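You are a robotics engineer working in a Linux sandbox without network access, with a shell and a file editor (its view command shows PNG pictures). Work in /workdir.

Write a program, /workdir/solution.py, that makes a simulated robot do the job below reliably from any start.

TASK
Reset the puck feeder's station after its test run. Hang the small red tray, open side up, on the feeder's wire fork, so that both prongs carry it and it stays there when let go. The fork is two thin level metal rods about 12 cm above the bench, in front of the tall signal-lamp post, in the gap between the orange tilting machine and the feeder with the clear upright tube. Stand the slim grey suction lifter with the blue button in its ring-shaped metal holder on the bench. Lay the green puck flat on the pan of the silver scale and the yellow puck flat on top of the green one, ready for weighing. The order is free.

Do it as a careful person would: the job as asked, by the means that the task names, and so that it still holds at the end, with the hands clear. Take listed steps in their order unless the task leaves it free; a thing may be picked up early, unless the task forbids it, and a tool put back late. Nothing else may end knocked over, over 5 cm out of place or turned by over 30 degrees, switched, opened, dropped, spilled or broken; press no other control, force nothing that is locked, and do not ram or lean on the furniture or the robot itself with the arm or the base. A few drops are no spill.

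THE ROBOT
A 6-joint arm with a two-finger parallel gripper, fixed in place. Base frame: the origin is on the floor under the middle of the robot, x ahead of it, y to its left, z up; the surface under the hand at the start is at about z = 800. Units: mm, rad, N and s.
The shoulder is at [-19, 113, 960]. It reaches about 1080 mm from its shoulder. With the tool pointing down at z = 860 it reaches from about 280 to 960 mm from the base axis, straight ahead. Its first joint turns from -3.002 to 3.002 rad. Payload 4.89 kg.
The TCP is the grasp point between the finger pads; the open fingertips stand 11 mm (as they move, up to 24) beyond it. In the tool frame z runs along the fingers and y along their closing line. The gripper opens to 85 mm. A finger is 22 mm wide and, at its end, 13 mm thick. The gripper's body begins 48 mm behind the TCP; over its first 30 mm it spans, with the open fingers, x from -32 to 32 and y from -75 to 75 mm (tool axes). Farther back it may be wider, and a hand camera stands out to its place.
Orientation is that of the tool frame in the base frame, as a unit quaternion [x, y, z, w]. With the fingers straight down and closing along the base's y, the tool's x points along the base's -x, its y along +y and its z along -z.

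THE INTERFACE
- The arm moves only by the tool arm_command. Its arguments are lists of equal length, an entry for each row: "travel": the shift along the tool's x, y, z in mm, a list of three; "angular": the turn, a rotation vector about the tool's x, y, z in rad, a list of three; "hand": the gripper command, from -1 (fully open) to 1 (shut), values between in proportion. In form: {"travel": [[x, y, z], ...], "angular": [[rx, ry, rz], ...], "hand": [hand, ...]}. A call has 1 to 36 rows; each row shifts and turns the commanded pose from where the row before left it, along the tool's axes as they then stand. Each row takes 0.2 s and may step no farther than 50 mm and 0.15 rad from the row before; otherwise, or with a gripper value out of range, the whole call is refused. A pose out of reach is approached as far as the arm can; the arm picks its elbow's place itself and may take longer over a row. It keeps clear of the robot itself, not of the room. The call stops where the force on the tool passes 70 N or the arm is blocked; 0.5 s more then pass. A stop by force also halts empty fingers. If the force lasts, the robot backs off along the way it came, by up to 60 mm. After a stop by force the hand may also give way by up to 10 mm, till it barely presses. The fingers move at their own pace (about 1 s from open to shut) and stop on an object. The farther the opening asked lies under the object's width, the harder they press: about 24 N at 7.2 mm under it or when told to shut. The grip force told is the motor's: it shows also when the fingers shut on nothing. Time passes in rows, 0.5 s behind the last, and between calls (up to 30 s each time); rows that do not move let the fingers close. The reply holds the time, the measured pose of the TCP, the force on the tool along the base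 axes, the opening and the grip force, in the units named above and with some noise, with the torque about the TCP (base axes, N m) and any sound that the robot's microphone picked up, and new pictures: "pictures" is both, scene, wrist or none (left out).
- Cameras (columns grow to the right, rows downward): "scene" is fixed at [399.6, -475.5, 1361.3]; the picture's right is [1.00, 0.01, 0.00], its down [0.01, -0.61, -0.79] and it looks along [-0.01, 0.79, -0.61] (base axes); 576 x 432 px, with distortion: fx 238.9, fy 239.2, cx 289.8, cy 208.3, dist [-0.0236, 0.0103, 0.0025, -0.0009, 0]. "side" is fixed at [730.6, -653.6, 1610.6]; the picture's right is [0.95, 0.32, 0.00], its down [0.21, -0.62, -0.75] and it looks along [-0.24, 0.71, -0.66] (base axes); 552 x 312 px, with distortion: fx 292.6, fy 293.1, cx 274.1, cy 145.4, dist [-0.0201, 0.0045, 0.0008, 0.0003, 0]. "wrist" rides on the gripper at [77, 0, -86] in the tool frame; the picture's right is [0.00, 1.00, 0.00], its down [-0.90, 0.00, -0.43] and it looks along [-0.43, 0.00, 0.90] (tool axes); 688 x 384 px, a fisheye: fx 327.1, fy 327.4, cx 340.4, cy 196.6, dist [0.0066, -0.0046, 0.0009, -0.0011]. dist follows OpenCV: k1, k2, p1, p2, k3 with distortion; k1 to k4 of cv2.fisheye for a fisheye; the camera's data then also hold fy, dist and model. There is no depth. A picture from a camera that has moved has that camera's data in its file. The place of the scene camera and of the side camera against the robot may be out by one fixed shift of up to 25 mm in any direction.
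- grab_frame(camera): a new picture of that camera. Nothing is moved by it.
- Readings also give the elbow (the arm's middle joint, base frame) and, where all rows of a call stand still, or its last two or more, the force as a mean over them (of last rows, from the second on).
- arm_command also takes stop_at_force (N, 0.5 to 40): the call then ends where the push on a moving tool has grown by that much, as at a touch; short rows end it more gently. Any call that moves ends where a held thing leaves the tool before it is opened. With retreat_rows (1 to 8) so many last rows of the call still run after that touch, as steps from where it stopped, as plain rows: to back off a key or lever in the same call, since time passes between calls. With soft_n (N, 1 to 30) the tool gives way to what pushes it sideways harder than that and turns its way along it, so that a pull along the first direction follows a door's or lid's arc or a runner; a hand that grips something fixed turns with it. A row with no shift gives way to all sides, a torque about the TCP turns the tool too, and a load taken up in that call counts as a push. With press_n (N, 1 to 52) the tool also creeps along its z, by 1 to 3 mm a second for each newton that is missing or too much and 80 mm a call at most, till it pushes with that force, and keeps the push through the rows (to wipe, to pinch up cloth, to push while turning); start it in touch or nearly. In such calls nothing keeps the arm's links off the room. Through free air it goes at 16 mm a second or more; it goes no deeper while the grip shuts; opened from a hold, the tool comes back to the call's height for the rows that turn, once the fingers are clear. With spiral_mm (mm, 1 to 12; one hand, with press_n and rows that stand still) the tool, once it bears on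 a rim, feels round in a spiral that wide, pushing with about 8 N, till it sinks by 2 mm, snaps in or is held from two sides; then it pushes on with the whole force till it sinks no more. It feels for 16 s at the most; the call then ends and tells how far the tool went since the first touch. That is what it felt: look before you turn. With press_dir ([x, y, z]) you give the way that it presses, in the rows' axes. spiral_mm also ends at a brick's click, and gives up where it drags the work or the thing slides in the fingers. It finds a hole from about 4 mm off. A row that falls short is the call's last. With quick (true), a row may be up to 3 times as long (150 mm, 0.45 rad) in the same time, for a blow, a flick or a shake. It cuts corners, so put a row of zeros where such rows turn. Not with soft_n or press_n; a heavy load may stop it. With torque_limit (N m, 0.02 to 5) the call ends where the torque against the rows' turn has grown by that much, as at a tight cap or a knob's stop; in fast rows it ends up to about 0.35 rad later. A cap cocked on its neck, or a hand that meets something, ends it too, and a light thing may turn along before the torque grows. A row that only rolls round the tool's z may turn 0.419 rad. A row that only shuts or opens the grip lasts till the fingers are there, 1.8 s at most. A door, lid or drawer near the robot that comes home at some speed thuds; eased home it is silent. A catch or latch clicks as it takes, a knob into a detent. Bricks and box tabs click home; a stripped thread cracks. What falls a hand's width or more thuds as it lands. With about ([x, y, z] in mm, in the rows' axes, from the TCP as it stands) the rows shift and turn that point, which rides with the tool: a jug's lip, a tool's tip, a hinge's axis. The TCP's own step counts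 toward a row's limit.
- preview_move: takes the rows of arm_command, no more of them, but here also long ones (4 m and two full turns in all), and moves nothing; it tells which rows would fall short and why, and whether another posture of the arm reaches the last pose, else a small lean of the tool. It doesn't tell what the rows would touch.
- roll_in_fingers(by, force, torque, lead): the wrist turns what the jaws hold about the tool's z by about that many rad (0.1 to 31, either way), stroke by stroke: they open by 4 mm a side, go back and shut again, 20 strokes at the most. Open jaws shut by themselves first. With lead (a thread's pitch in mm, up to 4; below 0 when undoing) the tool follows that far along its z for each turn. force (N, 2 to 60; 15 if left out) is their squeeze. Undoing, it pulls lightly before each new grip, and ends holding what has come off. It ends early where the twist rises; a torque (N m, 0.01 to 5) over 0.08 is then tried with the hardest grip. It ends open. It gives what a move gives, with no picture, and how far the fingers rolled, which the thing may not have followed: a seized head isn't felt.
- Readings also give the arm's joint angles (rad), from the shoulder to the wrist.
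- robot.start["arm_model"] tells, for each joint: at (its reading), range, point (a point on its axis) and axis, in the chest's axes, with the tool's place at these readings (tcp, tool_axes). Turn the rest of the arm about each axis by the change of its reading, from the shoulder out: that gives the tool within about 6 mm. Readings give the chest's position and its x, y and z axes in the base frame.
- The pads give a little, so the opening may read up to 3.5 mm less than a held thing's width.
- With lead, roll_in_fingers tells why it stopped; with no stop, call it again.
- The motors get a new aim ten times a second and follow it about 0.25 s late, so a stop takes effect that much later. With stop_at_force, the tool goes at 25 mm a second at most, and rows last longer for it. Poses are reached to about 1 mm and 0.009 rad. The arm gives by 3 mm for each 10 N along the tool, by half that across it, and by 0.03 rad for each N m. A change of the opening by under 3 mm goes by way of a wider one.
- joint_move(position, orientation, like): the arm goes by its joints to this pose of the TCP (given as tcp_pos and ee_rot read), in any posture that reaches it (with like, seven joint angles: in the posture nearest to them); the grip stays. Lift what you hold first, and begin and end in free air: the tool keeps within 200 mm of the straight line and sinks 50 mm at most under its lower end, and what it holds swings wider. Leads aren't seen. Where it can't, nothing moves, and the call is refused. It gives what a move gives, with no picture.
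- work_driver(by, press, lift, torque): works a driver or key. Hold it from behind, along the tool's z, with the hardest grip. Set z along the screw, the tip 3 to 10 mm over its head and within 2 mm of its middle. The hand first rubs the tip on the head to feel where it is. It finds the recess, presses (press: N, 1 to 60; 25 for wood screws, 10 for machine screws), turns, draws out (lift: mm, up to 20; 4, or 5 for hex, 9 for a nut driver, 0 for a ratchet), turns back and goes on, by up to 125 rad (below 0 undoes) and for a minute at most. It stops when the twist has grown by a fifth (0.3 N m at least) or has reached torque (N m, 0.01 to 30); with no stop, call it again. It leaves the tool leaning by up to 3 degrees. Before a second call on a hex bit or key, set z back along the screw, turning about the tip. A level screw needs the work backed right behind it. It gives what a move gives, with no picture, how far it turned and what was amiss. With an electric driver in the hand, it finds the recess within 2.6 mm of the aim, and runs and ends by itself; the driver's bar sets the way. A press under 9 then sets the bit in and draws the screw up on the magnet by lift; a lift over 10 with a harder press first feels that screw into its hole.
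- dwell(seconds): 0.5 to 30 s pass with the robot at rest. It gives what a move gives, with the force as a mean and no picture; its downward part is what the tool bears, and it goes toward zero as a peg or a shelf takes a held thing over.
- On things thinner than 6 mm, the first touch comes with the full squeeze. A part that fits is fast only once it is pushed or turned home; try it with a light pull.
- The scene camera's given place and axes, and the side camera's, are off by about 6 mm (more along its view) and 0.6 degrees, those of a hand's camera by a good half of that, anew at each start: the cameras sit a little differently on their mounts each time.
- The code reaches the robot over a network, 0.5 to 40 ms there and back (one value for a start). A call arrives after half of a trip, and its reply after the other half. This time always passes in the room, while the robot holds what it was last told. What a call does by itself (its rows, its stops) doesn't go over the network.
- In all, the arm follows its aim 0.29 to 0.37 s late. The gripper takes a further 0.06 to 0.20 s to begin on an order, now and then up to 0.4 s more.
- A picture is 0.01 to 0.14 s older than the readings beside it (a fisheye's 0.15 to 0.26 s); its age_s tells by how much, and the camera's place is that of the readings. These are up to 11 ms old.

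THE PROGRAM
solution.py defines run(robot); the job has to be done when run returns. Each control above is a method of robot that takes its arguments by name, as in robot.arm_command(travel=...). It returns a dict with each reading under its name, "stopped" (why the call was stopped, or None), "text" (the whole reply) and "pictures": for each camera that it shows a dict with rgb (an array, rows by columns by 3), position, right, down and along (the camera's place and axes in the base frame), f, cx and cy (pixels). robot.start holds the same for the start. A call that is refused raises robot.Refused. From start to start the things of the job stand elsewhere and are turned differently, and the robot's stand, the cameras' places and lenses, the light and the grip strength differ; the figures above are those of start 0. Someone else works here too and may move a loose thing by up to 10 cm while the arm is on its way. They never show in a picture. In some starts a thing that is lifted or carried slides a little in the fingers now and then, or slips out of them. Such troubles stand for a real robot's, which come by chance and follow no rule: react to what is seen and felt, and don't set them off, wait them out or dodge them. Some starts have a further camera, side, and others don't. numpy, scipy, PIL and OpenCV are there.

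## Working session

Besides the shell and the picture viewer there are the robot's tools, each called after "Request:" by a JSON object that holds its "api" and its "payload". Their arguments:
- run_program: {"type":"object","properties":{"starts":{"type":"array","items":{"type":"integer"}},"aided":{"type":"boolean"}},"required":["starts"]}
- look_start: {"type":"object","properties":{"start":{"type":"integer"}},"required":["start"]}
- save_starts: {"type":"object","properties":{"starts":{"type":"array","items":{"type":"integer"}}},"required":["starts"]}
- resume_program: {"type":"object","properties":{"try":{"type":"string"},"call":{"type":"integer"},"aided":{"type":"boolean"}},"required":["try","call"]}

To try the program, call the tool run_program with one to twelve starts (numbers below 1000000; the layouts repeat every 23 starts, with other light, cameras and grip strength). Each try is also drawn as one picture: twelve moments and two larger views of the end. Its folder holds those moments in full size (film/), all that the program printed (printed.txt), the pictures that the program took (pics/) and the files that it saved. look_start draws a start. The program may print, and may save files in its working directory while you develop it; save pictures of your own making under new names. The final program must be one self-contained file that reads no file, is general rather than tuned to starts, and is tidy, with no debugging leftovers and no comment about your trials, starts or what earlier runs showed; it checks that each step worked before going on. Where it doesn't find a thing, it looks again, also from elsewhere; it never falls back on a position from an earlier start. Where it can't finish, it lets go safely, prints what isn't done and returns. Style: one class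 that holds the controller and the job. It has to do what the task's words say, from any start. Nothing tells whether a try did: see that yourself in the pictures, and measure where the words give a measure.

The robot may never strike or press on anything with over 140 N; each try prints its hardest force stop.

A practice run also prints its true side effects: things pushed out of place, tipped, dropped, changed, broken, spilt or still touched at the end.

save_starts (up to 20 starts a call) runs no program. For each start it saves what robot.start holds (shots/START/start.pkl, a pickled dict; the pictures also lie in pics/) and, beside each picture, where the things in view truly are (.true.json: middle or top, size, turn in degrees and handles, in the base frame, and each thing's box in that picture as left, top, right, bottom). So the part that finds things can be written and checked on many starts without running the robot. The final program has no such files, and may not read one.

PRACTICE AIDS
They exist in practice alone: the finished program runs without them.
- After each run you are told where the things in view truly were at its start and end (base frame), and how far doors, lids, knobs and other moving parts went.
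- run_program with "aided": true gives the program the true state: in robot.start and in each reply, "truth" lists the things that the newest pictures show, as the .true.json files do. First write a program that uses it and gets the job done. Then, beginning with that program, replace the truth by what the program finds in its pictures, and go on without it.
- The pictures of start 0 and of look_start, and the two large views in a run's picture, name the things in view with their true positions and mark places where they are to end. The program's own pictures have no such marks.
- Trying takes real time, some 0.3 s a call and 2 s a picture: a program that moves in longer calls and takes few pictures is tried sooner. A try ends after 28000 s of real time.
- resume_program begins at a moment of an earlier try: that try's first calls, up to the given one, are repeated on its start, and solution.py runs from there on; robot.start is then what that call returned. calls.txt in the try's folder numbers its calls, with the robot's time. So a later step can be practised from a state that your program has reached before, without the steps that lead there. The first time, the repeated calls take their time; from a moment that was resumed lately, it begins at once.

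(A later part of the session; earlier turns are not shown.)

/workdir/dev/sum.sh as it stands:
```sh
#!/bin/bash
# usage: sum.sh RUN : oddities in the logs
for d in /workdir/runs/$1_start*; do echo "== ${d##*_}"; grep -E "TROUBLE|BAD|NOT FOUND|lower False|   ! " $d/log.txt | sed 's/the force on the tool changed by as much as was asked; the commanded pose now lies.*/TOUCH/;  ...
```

Request:
{"api": "run_program", "payload": {"starts": [159,160,161,162,163,164,165,166,167,168,169,170]}}

```text
start 159: the program ran to its end; ended at 357 s after 303 calls; force stops 0; side effects: none; picture: runs/037_start159/film.png
truly, at the start (base frame, mm): catch tray middle [668.0, 241.0, 817.0], turned -67.0 degrees; tray fork under the feeder outlet top [611.0, 705.0, 925.0], turned 0.0 degrees; suction lifter middle [789.0, 380.0, 864.0], turned -21.0 degrees; lifter holder top [735.0, -70.0, 842.0], turned 0.0 degrees; puck middle [678.0, 389.0, 810.0], turned 2.0 degrees; bench scale pan top [345.0, 94.0, 818.0], turned 0.0 degrees; puck middle [843.0, 228.0, 810.0], turned 134.0 degrees; orange cradle middle [474.0, 569.0, 1057.0], turned to 41.0 degrees (shut -45.0, open 45.0)
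truly, at the end (base frame, mm): catch tray middle [614.0, 700.0, 942.0], turned 4.0 degrees; tray fork under the feeder outlet top [611.0, 705.0, 925.0], turned 0.0 degrees; suction lifter middle [736.0, -70.0, 872.0], turned -21.0 degrees; lifter holder top [735.0, -70.0, 842.0], turned 0.0 degrees; puck middle [343.0, 95.0, 828.0], turned 4.0 degrees; bench scale pan top [345.0, 94.0, 818.0], turned 0.0 degrees; puck middle [344.0, 94.0, 848.0], turned 156.0 degrees; square block middle [580.0, 86.0, 814.0], turned -3.0 degrees; square block middle [520.0, 86.0, 814.0], turned 11.0 degrees; square block middle [640.0, 86.0, 814.0], turned 6.0 degrees; lifter button middle [736.0, -70.0, 939.0], slid to -0.0 (shut 0.0, open 2.0); block tray middle [580.0, 56.0, 808.0], turned -1.0 degrees; square block middle [580.0, 24.0, 814.0], turned -8.0 degrees; square block middle [520.0, 24.0, 814.0], turned 5.0 degrees; square block middle [640.0, 24.0, 814.0], turned 2.0 degrees; orange cradle middle [474.0, 569.0, 1057.0], turned to 41.0 degrees (shut -45.0, open 45.0)
truly, parts that move: orange cradle turns from -45 (shut) to 45 (open) degrees: 41 at the start, 41 to 41 on the way, 41 at the end; bench scale tare button slides from 0 (shut) to 2 (open) mm: -0 at the start, -0 to -0 on the way, -0 at the end; lifter button slides from 0 (shut) to 2 (open) mm: -0 at the start, -0 to -0 on the way, -0 at the end; pendant feed key slides from 0 (shut) to 2 (open) mm: -0 at the start, -0 to -0 on the way, -0 at the end; scan key slides from 0 (shut) to 2 (open) mm: -0 at the start, -0 to -0 on the way, -0 at the end; mode switch turns from -35 (shut) to 35 (open) degrees: 35 at the start, 35 to 35 on the way, 35 at the end; clear key slides from 0 (shut) to 2 (open) mm: -0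 at the start, -0 to -0 on the way, -0 at the end; pusher slides from 0 (shut) to 78 (open) mm: 0 at the start, 0 to 0 on the way, 0 at the end
trouble: the fingers missed the green puck
trouble: the yellow puck slipped out of the fingers
done

start 160: the program ran to its end; ended at 549 s after 441 calls; force stops 0; side effects: none; picture: runs/037_start160/film.png
truly, at the start (base frame, mm): catch tray middle [430.0, 0.0, 817.0], turned 18.0 degrees; tray fork under the feeder outlet top [611.0, 505.0, 925.0], turned 0.0 degrees; suction lifter middle [793.0, -73.0, 864.0], turned -73.0 degrees; lifter holder top [735.0, -270.0, 842.0], turned 0.0 degrees; puck middle [655.0, 8.0, 810.0], turned 123.0 degrees; bench scale pan top [345.0, -203.0, 818.0], turned 0.0 degrees; puck middle [697.0, 168.0, 810.0], turned 37.0 degrees; orange cradle middle [474.0, 369.0, 1057.0], turned to 41.0 degrees (shut -45.0, open 45.0); lifter button middle [793.0, -73.0, 931.0], slid to -0.0 (shut 0.0, open 2.0)
truly, at the end (base frame, mm): catch tray middle [614.0, 499.0, 942.0], turned -178.0 degrees; tray fork under the feeder outlet top [611.0, 505.0, 925.0], turned 0.0 degrees; suction lifter middle [736.0, -273.0, 872.0], turned -65.0 degrees; lifter holder top [735.0, -270.0, 842.0], turned 0.0 degrees; puck middle [343.0, -204.0, 828.0], turned 124.0 degrees; bench scale pan top [345.0, -203.0, 818.0], turned 0.0 degrees; puck middle [342.0, -203.0, 848.0], turned 37.0 degrees; lifter button middle [736.0, -273.0, 939.0], slid to -0.0 (shut 0.0, open 2.0); square block middle [580.0, -211.0, 814.0], turned -3.0 degrees; square block middle [520.0, -211.0, 814.0], turned 11.0 degrees; orange cradle middle [474.0, 369.0, 1057.0], turned to 41.0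 degrees (shut -45.0, open 45.0); square block middle [640.0, -211.0, 814.0], turned 6.0 degrees; box middle [966.0, 20.0, 996.0], turned 1.0 degrees; block tray middle [580.0, -241.0, 808.0], turned -1.0 degrees; square block middle [580.0, -273.0, 814.0], turned -8.0 degrees; square block middle [520.0, -273.0, 814.0], turned 5.0 degrees
truly, parts that move: orange cradle turns from -45 (shut) to 45 (open) degrees: 41 at the start, 41 to 41 on the way, 41 at the end; lifter button slides from 0 (shut) to 2 (open) mm: -0 at the start, -0 to -0 on the way, -0 at the end; pendant feed key slides from 0 (shut) to 2 (open) mm: -0 at the start, -0 to -0 on the way, -0 at the end; scan key slides from 0 (shut) to 2 (open) mm: -0 at the start, -0 to -0 on the way, -0 at the end; mode switch turns from -35 (shut) to 35 (open) degrees: 35 at the start, 35 to 35 on the way, 35 at the end; clear key slides from 0 (shut) to 2 (open) mm: -0 at the start, -0 to -0 on the way, -0 at the end; bench scale tare button slides from 0 (shut) to 2 (open) mm: -0 at the start, -0 to -0 on the way, -0 at the end; pusher slides from 0 (shut) to 78 (open) mm: 0 at the start, 0 to 0 on the way, 0 at the end
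trouble: the tray slipped out of the fingers
trouble: the tray slipped out of the fingers
trouble: the fingers missed the tray
trouble: the tray slipped out of the fingers
trouble: the tray slipped out of the fingers
done

start 161: the program ran to its end; ended at 324 s after 259 calls; force stops 0; side effects: none; picture: runs/037_start161/film.png
truly, at the start (base frame, mm): catch tray middle [346.0, 27.0, 817.0], turned -52.0 degrees; tray fork under the feeder outlet top [611.0, 505.0, 925.0], turned 0.0 degrees; suction lifter middle [689.0, -114.0, 864.0], turned 88.0 degrees; lifter holder top [735.0, -270.0, 842.0], turned 0.0 degrees; puck middle [806.0, -17.0, 810.0], turned 162.0 degrees; bench scale pan top [345.0, -245.0, 818.0], turned 0.0 degrees; puck middle [799.0, 279.0, 810.0], turned 55.0 degrees; orange cradle middle [474.0, 369.0, 1057.0], turned to 41.0 degrees (shut -45.0, open 45.0); pusher middle [797.0, 505.0, 1055.0], slid to 0.0 (shut 0.0, open 78.0)
truly, at the end (base frame, mm): catch tray middle [611.0, 504.0, 942.0], turned -178.0 degrees; tray fork under the feeder outlet top [611.0, 505.0, 925.0], turned 0.0 degrees; suction lifter middle [737.0, -270.0, 872.0], turned 88.0 degrees; lifter holder top [735.0, -270.0, 842.0], turned 0.0 degrees; puck middle [347.0, -246.0, 828.0], turned 162.0 degrees; bench scale pan top [345.0, -245.0, 818.0], turned 0.0 degrees; puck middle [346.0, -245.0, 848.0], turned 54.0 degrees; lifter button middle [737.0, -270.0, 939.0], slid to -0.0 (shut 0.0, open 2.0); orange cradle middle [474.0, 369.0, 1057.0], turned to 41.0 degrees (shut -45.0, open 45.0); box middle [966.0, 20.0, 996.0], turned 1.0 degrees; square block middle [580.0, -253.0, 814.0], turned -3.0 degrees; square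 block middle [520.0, -253.0, 814.0], turned 11.0 degrees; square block middle [640.0, -253.0, 814.0], turned 6.0 degrees
truly, parts that move: orange cradle turns from -45 (shut) to 45 (open) degrees: 41 at the start, 41 to 41 on the way, 41 at the end; pusher slides from 0 (shut) to 78 (open) mm: 0 at the start, 0 to 0 on the way, 0 at the end; lifter button slides from 0 (shut) to 2 (open) mm: -0 at the start, -0 to -0 on the way, -0 at the end; pendant feed key slides from 0 (shut) to 2 (open) mm: -0 at the start, -0 to -0 on the way, -0 at the end; scan key slides from 0 (shut) to 2 (open) mm: -0 at the start, -0 to -0 on the way, -0 at the end; mode switch turns from -35 (shut) to 35 (open) degrees: 35 at the start, 35 to 35 on the way, 35 at the end; clear key slides from 0 (shut) to 2 (open) mm: -0 at the start, -0 to -0 on the way, -0 at the end; bench scale tare button slides from 0 (shut) to 2 (open) mm: -0 at the start, -0 to -0 on the way, -0 at the end
done

start 162: the program ran to its end; ended at 336 s after 285 calls; force stops 0; side effects: none; picture: runs/037_start162/film.png
truly, at the start (base frame, mm): catch tray middle [393.0, 383.0, 817.0], turned 167.0 degrees; tray fork under the feeder outlet top [75.0, 789.0, 925.0], turned 45.0 degrees; suction lifter middle [639.0, 488.0, 864.0], turned -55.0 degrees; lifter holder top [711.0, 329.0, 842.0], turned 45.0 degrees; puck middle [545.0, 681.0, 810.0], turned -155.0 degrees; bench scale pan top [406.0, 82.0, 818.0], turned 45.0 degrees; puck middle [444.0, 709.0, 810.0], turned 155.0 degrees; bench scale tare button middle [518.0, 47.0, 819.0], slid to -0.0 (shut 0.0, open 2.0); bench scale middle [419.0, 69.0, 809.0], turned 45.0 degrees; square block middle [535.0, 200.0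, 814.0], turned 56.0 degrees; square block middle [579.0, 156.0, 814.0], turned 50.0 degrees; square block middle [578.0, 242.0, 814.0], turned 42.0 degrees; square block middle [622.0, 199.0, 814.0], turned 37.0 degrees
truly, at the end (base frame, mm): catch tray middle [77.0, 785.0, 942.0], turned -129.0 degrees; tray fork under the feeder outlet top [75.0, 789.0, 925.0], turned 45.0 degrees; suction lifter middle [712.0, 329.0, 872.0], turned -55.0 degrees; lifter holder top [711.0, 329.0, 842.0], turned 45.0 degrees; puck middle [406.0, 81.0, 828.0], turned -155.0 degrees; bench scale pan top [406.0, 82.0, 818.0], turned 45.0 degrees; puck middle [407.0, 81.0, 848.0], turned 157.0 degrees; lifter button middle [712.0, 329.0, 939.0], slid to -0.0 (shut 0.0, open 2.0); orange cradle middle [74.0, 596.0, 1057.0], turned to 41.0 degrees (shut -45.0, open 45.0); square block middle [578.0, 242.0, 814.0], turned 42.0 degrees; square block middle [535.0, 200.0, 814.0], turned 56.0 degrees; square block middle [620.0, 285.0, 814.0], turned 51.0 degrees; box middle [669.0, 697.0, 996.0], turned 46.0 degrees
truly, parts that move: bench scale tare button slides from 0 (shut) to 2 (open) mm: -0 at the start, -0 to -0 on the way, -0 at the end; orange cradle turns from -45 (shut) to 45 (open) degrees: 41 at the start, 41 to 41 on the way, 41 at the end; lifter button slides from 0 (shut) to 2 (open) mm: -0 at the start, -0 to -0 on the way, -0 at the end; pendant feed key slides from 0 (shut) to 2 (open) mm: -0 at the start, -0 to -0 on the way, -0 at the end; scan key slides from 0 (shut) to 2 (open) mm: -0 at the start, -0 to -0 on the way, -0 at the end; mode switch turns from -35 (shut) to 35 (open) degrees: 35 at the start, 35 to 35 on the way, 35 at the end; clear key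 slides from 0 (shut) to 2 (open) mm: -0 at the start, -0 to -0 on the way, -0 at the end; pusher slides from 0 (shut) to 78 (open) mm: 0 at the start, 0 to 0 on the way, 0 at the end
trouble: the yellow puck slipped out of the fingers
done

start 163: the program ran to its end; ended at 294 s after 240 calls; force stops 0; side effects: none; picture: runs/037_start163/film.png
truly, at the start (base frame, mm): catch tray middle [504.0, -85.0, 817.0], turned 105.0 degrees; tray fork under the feeder outlet top [661.0, 455.0, 925.0], turned 0.0 degrees; suction lifter middle [708.0, -209.0, 864.0], turned 88.0 degrees; lifter holder top [785.0, -320.0, 842.0], turned 0.0 degrees; puck middle [761.0, -127.0, 810.0], turned -44.0 degrees; bench scale pan top [395.0, -339.0, 818.0], turned 0.0 degrees; puck middle [755.0, 168.0, 810.0], turned 124.0 degrees; lifter button middle [708.0, -209.0, 931.0], slid to -0.0 (shut 0.0, open 2.0); square block middle [570.0, -347.0, 814.0], turned 11.0 degrees
truly, at the end (base frame, mm): catch tray middle [660.0, 450.0, 942.0], turned -177.0 degrees; tray fork under the feeder outlet top [661.0, 455.0, 925.0], turned 0.0 degrees; suction lifter middle [786.0, -320.0, 872.0], turned 88.0 degrees; lifter holder top [785.0, -320.0, 842.0], turned 0.0 degrees; puck middle [396.0, -341.0, 828.0], turned -44.0 degrees; bench scale pan top [395.0, -339.0, 818.0], turned 0.0 degrees; puck middle [395.0, -340.0, 848.0], turned 124.0 degrees; lifter button middle [786.0, -320.0, 939.0], slid to -0.0 (shut 0.0, open 2.0); orange cradle middle [524.0, 319.0, 1057.0], turned to 41.0 degrees (shut -45.0, open 45.0); box middle [1016.0, -30.0, 996.0], turned 1.0 degrees
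truly, parts that move: lifter button slides from 0 (shut) to 2 (open) mm: -0 at the start, -0 to -0 on the way, -0 at the end; orange cradle turns from -45 (shut) to 45 (open) degrees: 41 at the start, 41 to 41 on the way, 41 at the end; mode switch turns from -35 (shut) to 35 (open) degrees: 35 at the start, 35 to 35 on the way, 35 at the end; bench scale tare button slides from 0 (shut) to 2 (open) mm: -0 at the start, -0 to -0 on the way, -0 at the end; pendant feed key slides from 0 (shut) to 2 (open) mm: -0 at the start, -0 to -0 on the way, -0 at the end; scan key slides from 0 (shut) to 2 (open) mm: -0 at the start, -0 to -0 on the way, -0 at the end; clear key slides from 0 (shut) to 2 (open) mm: -0 at the start, -0 to -0 on the way, -0 at the end; pusher slides from 0 (shut) to 78 (open) mm: 0 at the start, 0 to 0 on the way, 0 at the end
done

start 164: the program ran to its end; ended at 305 s after 256 calls; force stops 0; side effects: none; picture: runs/037_start164/film.png
truly, at the start (base frame, mm): catch tray middle [402.0, -209.0, 817.0], turned 91.0 degrees; tray fork under the feeder outlet top [931.0, -75.0, 925.0], turned -45.0 degrees; suction lifter middle [725.0, -409.0, 864.0], turned 85.0 degrees; lifter holder top [470.0, -711.0, 842.0], turned -45.0 degrees; puck middle [776.0, -547.0, 810.0], turned -9.0 degrees; bench scale pan top [285.0, -344.0, 818.0], turned -45.0 degrees; puck middle [818.0, -339.0, 810.0], turned 118.0 degrees; orange cradle middle [738.0, -74.0, 1057.0], turned to 41.0 degrees (shut -45.0, open 45.0)
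truly, at the end (base frame, mm): catch tray middle [929.0, -80.0, 942.0], turned 137.0 degrees; tray fork under the feeder outlet top [931.0, -75.0, 925.0], turned -45.0 degrees; suction lifter middle [472.0, -711.0, 872.0], turned 85.0 degrees; lifter holder top [470.0, -711.0, 842.0], turned -45.0 degrees; puck middle [284.0, -343.0, 828.0], turned -9.0 degrees; bench scale pan top [285.0, -344.0, 818.0], turned -45.0 degrees; puck middle [287.0, -343.0, 848.0], turned 118.0 degrees; lifter button middle [472.0, -711.0, 939.0], slid to -0.0 (shut 0.0, open 2.0); square block middle [445.0, -516.0, 814.0], turned -48.0 degrees; square block middle [403.0, -474.0, 814.0], turned -34.0 degrees; square block middle [488.0, -559.0, 814.0], turned -39.0 degrees; block tray middle [424.0, -537.0, 808.0], turned -46.0 degrees; orange cradle middle [738.0, -74.0, 1057.0], turned to 41.0 degrees (shut -45.0, open 45.0); square block middle [402.0, -560.0, 814.0], turned -53.0 degrees; square block middle [359.0, -518.0, 814.0], turned -40.0 degrees; square block middle [444.0, -602.0, 814.0], turned -43.0 degrees
truly, parts that move: orange cradle turns from -45 (shut) to 45 (open) degrees: 41 at the start, 41 to 41 on the way, 41 at the end; lifter button slides from 0 (shut) to 2 (open) mm: -0 at the start, -0 to -0 on the way, -0 at the end; bench scale tare button slides from 0 (shut) to 2 (open) mm: -0 at the start, -0 to -0 on the way, -0 at the end; pendant feed key slides from 0 (shut) to 2 (open) mm: -0 at the start, -0 to -0 on the way, -0 at the end; scan key slides from 0 (shut) to 2 (open) mm: -0 at the start, -0 to -0 on the way, -0 at the end; mode switch turns from -35 (shut) to 35 (open) degrees: 35 at the start, 35 to 35 on the way, 35 at the end; clear key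 slides from 0 (shut) to 2 (open) mm: -0 at the start, -0 to -0 on the way, -0 at the end; pusher slides from 0 (shut) to 78 (open) mm: 0 at the start, 0 to 0 on the way, 0 at the end
done

start 165: the program ran to its end; ended at 382 s after 319 calls; force stops 0; side effects: none; picture: runs/037_start165/film.png
truly, at the start (base frame, mm): catch tray middle [334.0, -263.0, 817.0], turned 41.0 degrees; tray fork under the feeder outlet top [860.0, -75.0, 925.0], turned -45.0 degrees; suction lifter middle [552.0, -494.0, 864.0], turned -96.0 degrees; lifter holder top [400.0, -711.0, 842.0], turned -45.0 degrees; puck middle [600.0, -648.0, 810.0], turned 75.0 degrees; bench scale pan top [156.0, -402.0, 818.0], turned -45.0 degrees; puck middle [764.0, -447.0, 810.0], turned -162.0 degrees; orange cradle middle [667.0, -74.0, 1057.0], turned to 41.0 degrees (shut -45.0, open 45.0)
truly, at the end (base frame, mm): catch tray middle [856.0, -78.0, 942.0], turned -43.0 degrees; tray fork under the feeder outlet top [860.0, -75.0, 925.0], turned -45.0 degrees; suction lifter middle [397.0, -710.0, 872.0], turned -94.0 degrees; lifter holder top [400.0, -711.0, 842.0], turned -45.0 degrees; puck middle [155.0, -402.0, 828.0], turned 80.0 degrees; bench scale pan top [156.0, -402.0, 818.0], turned -45.0 degrees; puck middle [153.0, -401.0, 848.0], turned -87.0 degrees; lifter button middle [397.0, -710.0, 939.0], slid to -0.0 (shut 0.0, open 2.0); orange cradle middle [667.0, -74.0, 1057.0], turned to 41.0 degrees (shut -45.0, open 45.0); square block middle [317.0, -574.0, 814.0], turned -48.0 degrees; square block middle [274.0, -532.0, 814.0], turned -34.0 degrees; square block middle [359.0, -617.0, 814.0], turned -39.0 degrees; box middle [768.0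, -669.0, 996.0], turned -44.0 degrees; block tray middle [296.0, -595.0, 808.0], turned -46.0 degrees
truly, parts that move: orange cradle turns from -45 (shut) to 45 (open) degrees: 41 at the start, 41 to 41 on the way, 41 at the end; lifter button slides from 0 (shut) to 2 (open) mm: -0 at the start, -0 to -0 on the way, -0 at the end; pendant feed key slides from 0 (shut) to 2 (open) mm: -0 at the start, -0 to -0 on the way, -0 at the end; scan key slides from 0 (shut) to 2 (open) mm: -0 at the start, -0 to -0 on the way, -0 at the end; mode switch turns from -35 (shut) to 35 (open) degrees: 35 at the start, 35 to 35 on the way, 35 at the end; clear key slides from 0 (shut) to 2 (open) mm: -0 at the start, -0 to -0 on the way, -0 at the end; bench scale tare button slides from 0 (shut) to 2 (open) mm: -0 at the start, -0 to -0 on the way, -0 at the end; pusher slides from 0 (shut) to 78 (open) mm: 0 at the start, 0 to 0 on the way, 0 at the end
trouble: the tray slipped out of the fingers
trouble: the fingers missed the tray
done

start 166: the program ran to its end; ended at 328 s after 285 calls; force stops 0; side effects: none; picture: runs/037_start166/film.png
truly, at the start (base frame, mm): catch tray middle [567.0, -306.0, 817.0], turned -163.0 degrees; tray fork under the feeder outlet top [931.0, -75.0, 925.0], turned -45.0 degrees; suction lifter middle [710.0, -373.0, 864.0], turned -83.0 degrees; lifter holder top [471.0, -710.0, 842.0], turned -45.0 degrees; puck middle [639.0, -426.0, 810.0], turned 173.0 degrees; bench scale pan top [335.0, -294.0, 818.0], turned -45.0 degrees; puck middle [743.0, -527.0, 810.0], turned 45.0 degrees; bench scale tare button middle [301.0, -406.0, 819.0], slid to -0.0 (shut 0.0, open 2.0); bench scale middle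 [323.0, -307.0, 809.0], turned -45.0 degrees
truly, at the end (base frame, mm): catch tray middle [927.0, -80.0, 942.0], turned 136.0 degrees; tray fork under the feeder outlet top [931.0, -75.0, 925.0], turned -45.0 degrees; suction lifter middle [469.0, -709.0, 872.0], turned -83.0 degrees; lifter holder top [471.0, -710.0, 842.0], turned -45.0 degrees; puck middle [334.0, -294.0, 828.0], turned 177.0 degrees; bench scale pan top [335.0, -294.0, 818.0], turned -45.0 degrees; puck middle [335.0, -295.0, 848.0], turned 44.0 degrees; square block middle [496.0, -466.0, 814.0], turned -48.0 degrees; square block middle [453.0, -423.0, 814.0], turned -34.0 degrees; square block middle [538.0, -508.0, 814.0], turned -39.0 degrees; lifter button middle [469.0, -709.0, 939.0], slid to -0.0 (shut 0.0, open 2.0); square block middle [452.0, -510.0, 814.0], turned -53.0 degrees; block tray middle [475.0, -487.0, 808.0], turned -46.0 degrees; square block middle [410.0, -467.0, 814.0], turned -40.0 degrees; square block middle [494.0, -552.0, 814.0], turned -43.0 degrees; orange cradle middle [738.0, -74.0, 1057.0], turned to 41.0 degrees (shut -45.0, open 45.0)
truly, parts that move: bench scale tare button slides from 0 (shut) to 2 (open) mm: -0 at the start, -0 to -0 on the way, -0 at the end; orange cradle turns from -45 (shut) to 45 (open) degrees: 41 at the start, 41 to 41 on the way, 41 at the end; lifter button slides from 0 (shut) to 2 (open) mm: -0 at the start, -0 to -0 on the way, -0 at the end; pendant feed key slides from 0 (shut) to 2 (open) mm: -0 at the start, -0 to -0 on the way, -0 at the end; scan key slides from 0 (shut) to 2 (open) mm: -0 at the start, -0 to -0 on the way, -0 at the end; clear key slides from 0 (shut) to 2 (open) mm: -0 at the start, -0 to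 -0 on the way, -0 at the end; mode switch turns from -35 (shut) to 35 (open) degrees: 35 at the start, 35 to 35 on the way, 35 at the end; stop button cap turns from 0 (shut) to 50 (open) degrees: -0 at the start, -0 to -0 on the way, -0 at the end
trouble: the fingers missed the green puck
done

start 167: the program ran to its end; ended at 323 s after 268 calls; force stops 0; side effects: none; picture: runs/037_start167/film.png
truly, at the start (base frame, mm): catch tray middle [507.0, 190.0, 817.0], turned -173.0 degrees; tray fork under the feeder outlet top [711.0, 605.0, 925.0], turned 0.0 degrees; suction lifter middle [750.0, 18.0, 864.0], turned -38.0 degrees; lifter holder top [835.0, -170.0, 842.0], turned 0.0 degrees; puck middle [888.0, 93.0, 810.0], turned 54.0 degrees; bench scale pan top [445.0, -113.0, 818.0], turned 0.0 degrees; puck middle [782.0, 273.0, 810.0], turned -144.0 degrees; lifter button middle [750.0, 18.0, 931.0], slid to -0.0 (shut 0.0, open 2.0)
truly, at the end (base frame, mm): catch tray middle [711.0, 600.0, 942.0], turned -177.0 degrees; tray fork under the feeder outlet top [711.0, 605.0, 925.0], turned 0.0 degrees; suction lifter middle [835.0, -171.0, 872.0], turned -38.0 degrees; lifter holder top [835.0, -170.0, 842.0], turned 0.0 degrees; puck middle [443.0, -113.0, 828.0], turned 52.0 degrees; bench scale pan top [445.0, -113.0, 818.0], turned 0.0 degrees; puck middle [443.0, -112.0, 848.0], turned -144.0 degrees; lifter button middle [835.0, -171.0, 939.0], slid to -0.0 (shut 0.0, open 2.0); orange cradle middle [574.0, 469.0, 1057.0], turned to 41.0 degrees (shut -45.0, open 45.0); square block middle [680.0, -121.0, 814.0], turned -3.0 degrees; square block middle [620.0, -121.0, 814.0], turned 11.0 degrees; square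 block middle [740.0, -121.0, 814.0], turned 6.0 degrees; box middle [1066.0, 120.0, 996.0], turned 1.0 degrees; block tray middle [680.0, -151.0, 808.0], turned -1.0 degrees
truly, parts that move: lifter button slides from 0 (shut) to 2 (open) mm: -0 at the start, -0 to -0 on the way, -0 at the end; orange cradle turns from -45 (shut) to 45 (open) degrees: 41 at the start, 41 to 41 on the way, 41 at the end; pendant feed key slides from 0 (shut) to 2 (open) mm: -0 at the start, -0 to -0 on the way, -0 at the end; scan key slides from 0 (shut) to 2 (open) mm: -0 at the start, -0 to -0 on the way, -0 at the end; mode switch turns from -35 (shut) to 35 (open) degrees: 35 at the start, 35 to 35 on the way, 35 at the end; clear key slides from 0 (shut) to 2 (open) mm: -0 at the start, -0 to -0 on the way, -0 at the end; bench scale tare button slides from 0 (shut) to 2 (open) mm: -0 at the start, -0 to -0 on the way, -0 at the end; pusher slides from 0 (shut) to 78 (open) mm: 0 at the start, 0 to 0 on the way, 0 at the end
trouble: the fingers missed the green puck
done

start 168: the program ran to its end; ended at 346 s after 293 calls; force stops 0; side effects: none; picture: runs/037_start168/film.png
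truly, at the start (base frame, mm): catch tray middle [364.0, -269.0, 817.0], turned 23.0 degrees; tray fork under the feeder outlet top [860.0, -145.0, 925.0], turned -45.0 degrees; suction lifter middle [643.0, -705.0, 864.0], turned 32.0 degrees; lifter holder top [400.0, -781.0, 842.0], turned -45.0 degrees; puck middle [570.0, -611.0, 810.0], turned 115.0 degrees; bench scale pan top [168.0, -411.0, 818.0], turned -45.0 degrees; puck middle [780.0, -515.0, 810.0], turned -79.0 degrees; bench scale tare button middle [133.0, -523.0, 819.0], slid to -0.0 (shut 0.0, open 2.0)
truly, at the end (base frame, mm): catch tray middle [859.0, -146.0, 942.0], turned -43.0 degrees; tray fork under the feeder outlet top [860.0, -145.0, 925.0], turned -45.0 degrees; suction lifter middle [401.0, -781.0, 872.0], turned 32.0 degrees; lifter holder top [400.0, -781.0, 842.0], turned -45.0 degrees; puck middle [167.0, -412.0, 828.0], turned 114.0 degrees; bench scale pan top [168.0, -411.0, 818.0], turned -45.0 degrees; puck middle [167.0, -413.0, 848.0], turned -19.0 degrees; lifter button middle [401.0, -781.0, 939.0], slid to -0.0 (shut 0.0, open 2.0); square block middle [371.0, -625.0, 814.0], turned -39.0 degrees; square block middle [328.0, -583.0, 814.0], turned -48.0 degrees; square block middle [286.0, -540.0, 814.0], turned -34.0 degrees; orange cradle middle [667.0, -145.0, 1057.0], turned to 41.0 degrees (shut -45.0, open 45.0); block tray middle [307.0, -604.0, 808.0], turned -46.0 degrees; square block middle [327.0, -669.0, 814.0], turned -43.0 degrees; square block middle [285.0, -626.0, 814.0], turned -53.0 degrees; box middle [768.0, -739.0, 996.0], turned -44.0 degrees
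truly, parts that move: bench scale tare button slides from 0 (shut) to 2 (open) mm: -0 at the start, -0 to -0 on the way, -0 at the end; orange cradle turns from -45 (shut) to 45 (open) degrees: 41 at the start, 41 to 41 on the way, 41 at the end; lifter button slides from 0 (shut) to 2 (open) mm: -0 at the start, -0 to -0 on the way, -0 at the end; pendant feed key slides from 0 (shut) to 2 (open) mm: -0 at the start, -0 to -0 on the way, -0 at the end; scan key slides from 0 (shut) to 2 (open) mm: -0 at the start, -0 to -0 on the way, -0 at the end; clear key slides from 0 (shut) to 2 (open) mm: -0 at the start, -0 to -0 on the way, -0 at the end; mode switch turns from -35 (shut) to 35 (open) degrees: 35 at the start, 35 to 35 on the way, 35 at the end; stop button cap turns from 0 (shut) to 50 (open) degrees: -0 at the start, -0 to -0 on the way, -0 at the end
done

start 169: the program ran to its end; ended at 354 s after 302 calls; force stops 0; side effects: none; picture: runs/037_start169/film.png
truly, at the start (base frame, mm): catch tray middle [577.0, 111.0, 817.0], turned 177.0 degrees; tray fork under the feeder outlet top [661.0, 555.0, 925.0], turned 0.0 degrees; suction lifter middle [775.0, -64.0, 864.0], turned 110.0 degrees; lifter holder top [785.0, -220.0, 842.0], turned 0.0 degrees; puck middle [867.0, -37.0, 810.0], turned -152.0 degrees; bench scale pan top [395.0, -67.0, 818.0], turned 0.0 degrees; puck middle [764.0, 313.0, 810.0], turned -4.0 degrees; orange cradle middle [524.0, 419.0, 1057.0], turned to 41.0 degrees (shut -45.0, open 45.0)
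truly, at the end (base frame, mm): catch tray middle [660.0, 551.0, 942.0], turned -174.0 degrees; tray fork under the feeder outlet top [661.0, 555.0, 925.0], turned 0.0 degrees; suction lifter middle [785.0, -221.0, 872.0], turned 110.0 degrees; lifter holder top [785.0, -220.0, 842.0], turned 0.0 degrees; puck middle [396.0, -67.0, 828.0], turned -151.0 degrees; bench scale pan top [395.0, -67.0, 818.0], turned 0.0 degrees; puck middle [397.0, -65.0, 848.0], turned -7.0 degrees; square block middle [630.0, -75.0, 814.0], turned -3.0 degrees; square block middle [570.0, -75.0, 814.0], turned 11.0 degrees; square block middle [690.0, -75.0, 814.0], turned 6.0 degrees; lifter button middle [785.0, -221.0, 939.0], slid to -0.0 (shut 0.0, open 2.0); block tray middle [630.0, -105.0, 808.0], turned -1.0 degrees; square block middle [630.0, -137.0, 814.0], turned -8.0 degrees; square block middle [570.0, -137.0, 814.0], turned 5.0 degrees; square block middle [690.0, -137.0, 814.0], turned 2.0 degrees; orange cradle middle [524.0, 419.0, 1057.0], turned to 41.0 degrees (shut -45.0, open 45.0)
truly, parts that move: orange cradle turns from -45 (shut) to 45 (open) degrees: 41 at the start, 41 to 41 on the way, 41 at the end; lifter button slides from 0 (shut) to 2 (open) mm: -0 at the start, -0 to -0 on the way, -0 at the end; bench scale tare button slides from 0 (shut) to 2 (open) mm: -0 at the start, -0 to -0 on the way, -0 at the end; pendant feed key slides from 0 (shut) to 2 (open) mm: -0 at the start, -0 to -0 on the way, -0 at the end; scan key slides from 0 (shut) to 2 (open) mm: -0 at the start, -0 to -0 on the way, -0 at the end; mode switch turns from -35 (shut) to 35 (open) degrees: 35 at the start, 35 to 35 on the way, 35 at the end; clear key slides from 0 (shut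) to 2 (open) mm: -0 at the start, -0 to -0 on the way, -0 at the end; pusher slides from 0 (shut) to 78 (open) mm: 0 at the start, 0 to 0 on the way, 0 at the end
trouble: the yellow puck slipped out of the fingers
done

start 170: the program ran to its end; ended at 502 s after 394 calls; force stops 0; side effects: none; picture: runs/037_start170/film.png
truly, at the start (base frame, mm): catch tray middle [674.0, 164.0, 817.0], turned -30.0 degrees; suction lifter middle [892.0, -69.0, 864.0], turned -136.0 degrees; lifter holder top [785.0, -220.0, 842.0], turned 0.0 degrees; puck middle [792.0, 202.0, 810.0], turned 120.0 degrees; bench scale pan top [395.0, -88.0, 818.0], turned 0.0 degrees; puck middle [788.0, 307.0, 810.0], turned 7.0 degrees; square block middle [570.0, -96.0, 814.0], turned 11.0 degrees; square block middle [630.0, -96.0, 814.0], turned -3.0 degrees; square block middle [570.0, -158.0, 814.0], turned 5.0 degrees; bench scale middle [395.0, -106.0, 809.0], turned 0.0 degrees; bench scale tare button middle [450.0, -192.0, 819.0], slid to -0.0 (shut 0.0, open 2.0); square block middle [630.0, -158.0, 814.0], turned -8.0 degrees; block tray middle [630.0, -126.0, 808.0], turned -1.0 degrees; square block middle [690.0, -96.0, 814.0], turned 6.0 degrees
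truly, at the end (base frame, mm): catch tray middle [661.0, 549.0, 942.0], turned 2.0 degrees; tray fork under the feeder outlet top [661.0, 555.0, 925.0], turned 0.0 degrees; suction lifter middle [785.0, -221.0, 872.0], turned -177.0 degrees; lifter holder top [785.0, -220.0, 842.0], turned 0.0 degrees; puck middle [395.0, -88.0, 828.0], turned 113.0 degrees; bench scale pan top [395.0, -88.0, 818.0], turned 0.0 degrees; puck middle [394.0, -87.0, 848.0], turned 8.0 degrees; lifter button middle [785.0, -221.0, 939.0], slid to -0.0 (shut 0.0, open 2.0); square block middle [630.0, -96.0, 814.0], turned -3.0 degrees; square block middle [570.0, -96.0, 814.0], turned 11.0 degrees; square block middle [690.0, -96.0, 814.0], turned 6.0 degrees; block tray middle [630.0, -126.0, 808.0], turned -1.0 degrees; square block middle [630.0, -158.0, 814.0], turned -8.0 degrees; orange cradle middle [524.0, 419.0, 1057.0], turned to 41.0 degrees (shut -45.0, open 45.0); square block middle [570.0, -158.0, 814.0], turned 5.0 degrees; square block middle [690.0, -158.0, 814.0], turned 2.0 degrees
truly, parts that move: bench scale tare button slides from 0 (shut) to 2 (open) mm: -0 at the start, -0 to -0 on the way, -0 at the end; orange cradle turns from -45 (shut) to 45 (open) degrees: 41 at the start, 41 to 41 on the way, 41 at the end; lifter button slides from 0 (shut) to 2 (open) mm: -0 at the start, -0 to -0 on the way, -0 at the end; mode switch turns from -35 (shut) to 35 (open) degrees: 35 at the start, 35 to 35 on the way, 35 at the end; pendant feed key slides from 0 (shut) to 2 (open) mm: -0 at the start, -0 to -0 on the way, -0 at the end; scan key slides from 0 (shut) to 2 (open) mm: -0 at the start, -0 to -0 on the way, -0 at the end; clear key slides from 0 (shut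) to 2 (open) mm: -0 at the start, -0 to -0 on the way, -0 at the end; red stop button slides from 0 (shut) to 6 (open) mm: -0 at the start, -0 to -0 on the way, -0 at the end
trouble: the lifter slipped out of the fingers
trouble: the lifter could not be seated
trouble: the yellow puck slipped out of the fingers
done
```

```bash
cd /workdir && ls && cp -r src src_bak_037 && cat build.sh && wc -l src/* && dev/sum.sh 037 | head -80
```

```text
__pycache__
build.sh
cal.py
cal0.npy
cam.py
dev
grid.py
kin.py
mont.py
pics
runs
shots
solution.py
src
src_bak_1249
src_bak_1640
src_bak_1810
src_bak_1830
src_bak_1850
src_bak_1930
start0
tab.py
tab2.py
#!/bin/bash
# usage: build.sh [tail file]
cd /workdir
cat src/a_geometry.py src/b_vision.py src/c_control.py ${1:-src/z_run.py} > solution.py
python3 -m py_compile solution.py && wc -l solution.py
  339 src/a_geometry.py
  426 src/b_vision.py
  742 src/c_control.py
    4 src/z_run.py
 1511 total
== start159
 145  177.2 BAD GRIP w 0.1 0.75 [0. 0. 0.]
 147  180.5 TROUBLE the fingers missed the green puck [  80.  -308.2  899.8   29.9  -10. ] ['bring', 'pick', 'pick']
 211  257.3    ! arm_command [649.0, 245.8, 859.9] F [-0.4, 0.4, 1.0] w 0.1 stopped in row 10: the held thing left the tool
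 211  257.3 TROUBLE the yellow puck slipped out of the fingers [  37.5 -458.6  859.9   54.1   20.2] ['bring', 'deliver', 'travel', 'follow', 'send', 'read']
== start160
 111  131.0 lower False dz 10.2 [ 48.  -42.9 975.3  91.6  37.1] F [0.4, 0.4, 0.9]
 118  140.2    ! arm_command [667.6, 354.0, 983.3] F [1.1, 0.0, -0.5] w 0.0 stopped in row 9: the held thing left the tool
 118  140.2 TROUBLE the tray slipped out of the fingers [  56.2 -148.8  983.3   95.4   41.8] ['bring', 'deliver', 'send', 'read']
 169  210.5    ! arm_command [668.9, 359.6, 980.8] F [0.1, 0.3, 0.9] w 0.0 stopped in row 10: the held thing left the tool
 169  210.5 TROUBLE the tray slipped out of the fingers [  57.5 -143.2  980.8   93.7   41. ] ['bring', 'deliver', 'send', 'read']
 221  280.1 BAD GRIP w 2.9 0.9629629629629629 [ 2.1 -0.9 -7.7]
 223  282.5 TROUBLE the fingers missed the tray [ 164.5 -571.5  897.1   77.5   37.9] ['bring', 'pick', 'pick']
 331  425.6    ! arm_command [695.3, 201.6, 986.4] F [-0.7, 1.3, 0.4] w 0.0 stopped in row 18: the held thing left the tool
 331  425.6 TROUBLE the tray slipped out of the fingers [  83.9 -301.2  986.4   91.7   36.8] ['bring', 'deliver', 'travel', 'follow', 'send', 'read']
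 355  454.2    ! arm_command [681.4, 251.6, 942.1] F [0.1, 0.8, 0.2] w 0.0 stopped in row 8: the held thing left the tool
 355  454.2 TROUBLE the tray slipped out of the fingers [  70.  -251.2  942.1   92.    37. ] ['bring', 'deliver', 'travel', 'follow', 'send', 'read']
== start161
== start162
 189  232.0    ! arm_command [429.3, 548.4, 859.2] F [0.2, -0.4, -0.2] w 0.0 stopped in row 8: the held thing left the tool
 189  232.0 TROUBLE the yellow puck slipped out of the fingers [  79.9 -420.9  859.2   45.1   29.9] ['bring', 'deliver', 'travel', 'follow', 'send', 'read']
== start163
== start164
== start165
 101  123.7 TROUBLE the tray slipped out of the fingers [-181.5 -518.7  877.3   86.5   10. ] ['bring', 'pick', 'pick', 'send', 'read']
 102  124.4    ! arm_command [364.4, -313.2, 877.1] F [0.3, 0.1, 0.7] w 0.0 stopped in row 1: the held thing left the tool
 121  145.8 BAD GRIP w 0.0 0.75 [0. 0. 0.]
 123  148.5 TROUBLE the fingers missed the tray [-255.3 -548.7  915.3   -3.8   10. ] ['bring', 'pick', 'pick']
== start166
 148  182.0    ! arm_command [638.2, -427.7, 833.8] F [-1.0, 0.3, 0.3] w 76.3 stopped in row 9: TOUCH
 150  184.8 TROUBLE the fingers missed the green puck [  42.7 -455.5  896.8   30.     0. ] ['bring', 'pick', 'pick']
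== start167
 140  174.6 BAD GRIP w 0.1 0.75 [0. 0. 0.]
 142  178.0 TROUBLE the fingers missed the green puck [ 177.  -510.7  898.8   30.    -0. ] ['bring', 'pick', 'pick']
== start168
== start169
 201  242.2    ! arm_command [771.1, 310.2, 860.9] F [-0.7, -0.1, -0.2] w 0.0 stopped in row 2: the held thing left the tool
 201  242.2 TROUBLE the yellow puck slipped out of the fingers [ 110.1 -245.4  860.9  -30.1   -9.7] ['bring', 'deliver', 'travel', 'follow', 'send', 'read']
== start170
  60   63.9    ! arm_command [795.5, -142.8, 970.2] F [-0.4, -0.1, 0.0] w 0.2 stopped in row 6: the held thing left the tool
  60   63.9 TROUBLE the lifter slipped out of the fingers [ 133.7 -697.5  970.2  -30.4   24.9] ['bring', 'deliver', 'travel', 'follow', 'send', 'read']
 111  139.6 lower False dz 5.1 [ 120.4 -760.5  910.7  -82.2   63.6] F [-0.9, 0.2, 0.4]
 120  157.4 lower False dz 8.4 [ 121.  -759.3  917.5  -82.8   63.6] F [0.2, -0.6, 0.3]
 127  168.4    ! arm_command [783.3, -206.5, 974.0] F [0.4, -0.4, 0.7] w 30.2 stopped in row 17: TOUCH
 135  183.7 lower False dz 35.6 [ 105.8 -788.3  948.6   37.1   70.2] F [0.9, -0.5, 0.7]
 143  194.3    ! arm_command [776.0, -224.5, 973.5] F [0.9, -0.4, 0.5] w 30.2 stopped in row 16: TOUCH
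 149  202.9    ! arm_command [785.4, -226.3, 976.7] F [0.8, 0.5, 0.0] w 30.2 stopped in row 18: TOUCH
 150  205.6 TROUBLE the lifter could not be seated [ 107.8 -726.2  990.6   37.3   60.6] ['bring', 'deliver']
 302  399.5    ! arm_command [788.0, 306.6, 861.4] F [-0.5, -0.6, 0.3] w 0.0 stopped in row 6: the held thing left the tool
 302  399.5 TROUBLE the yellow puck slipped out of the fingers [ 126.  -248.1  861.4  -30.1   -0. ] ['bring', 'pick', 'pick', 'send', 'read']
```

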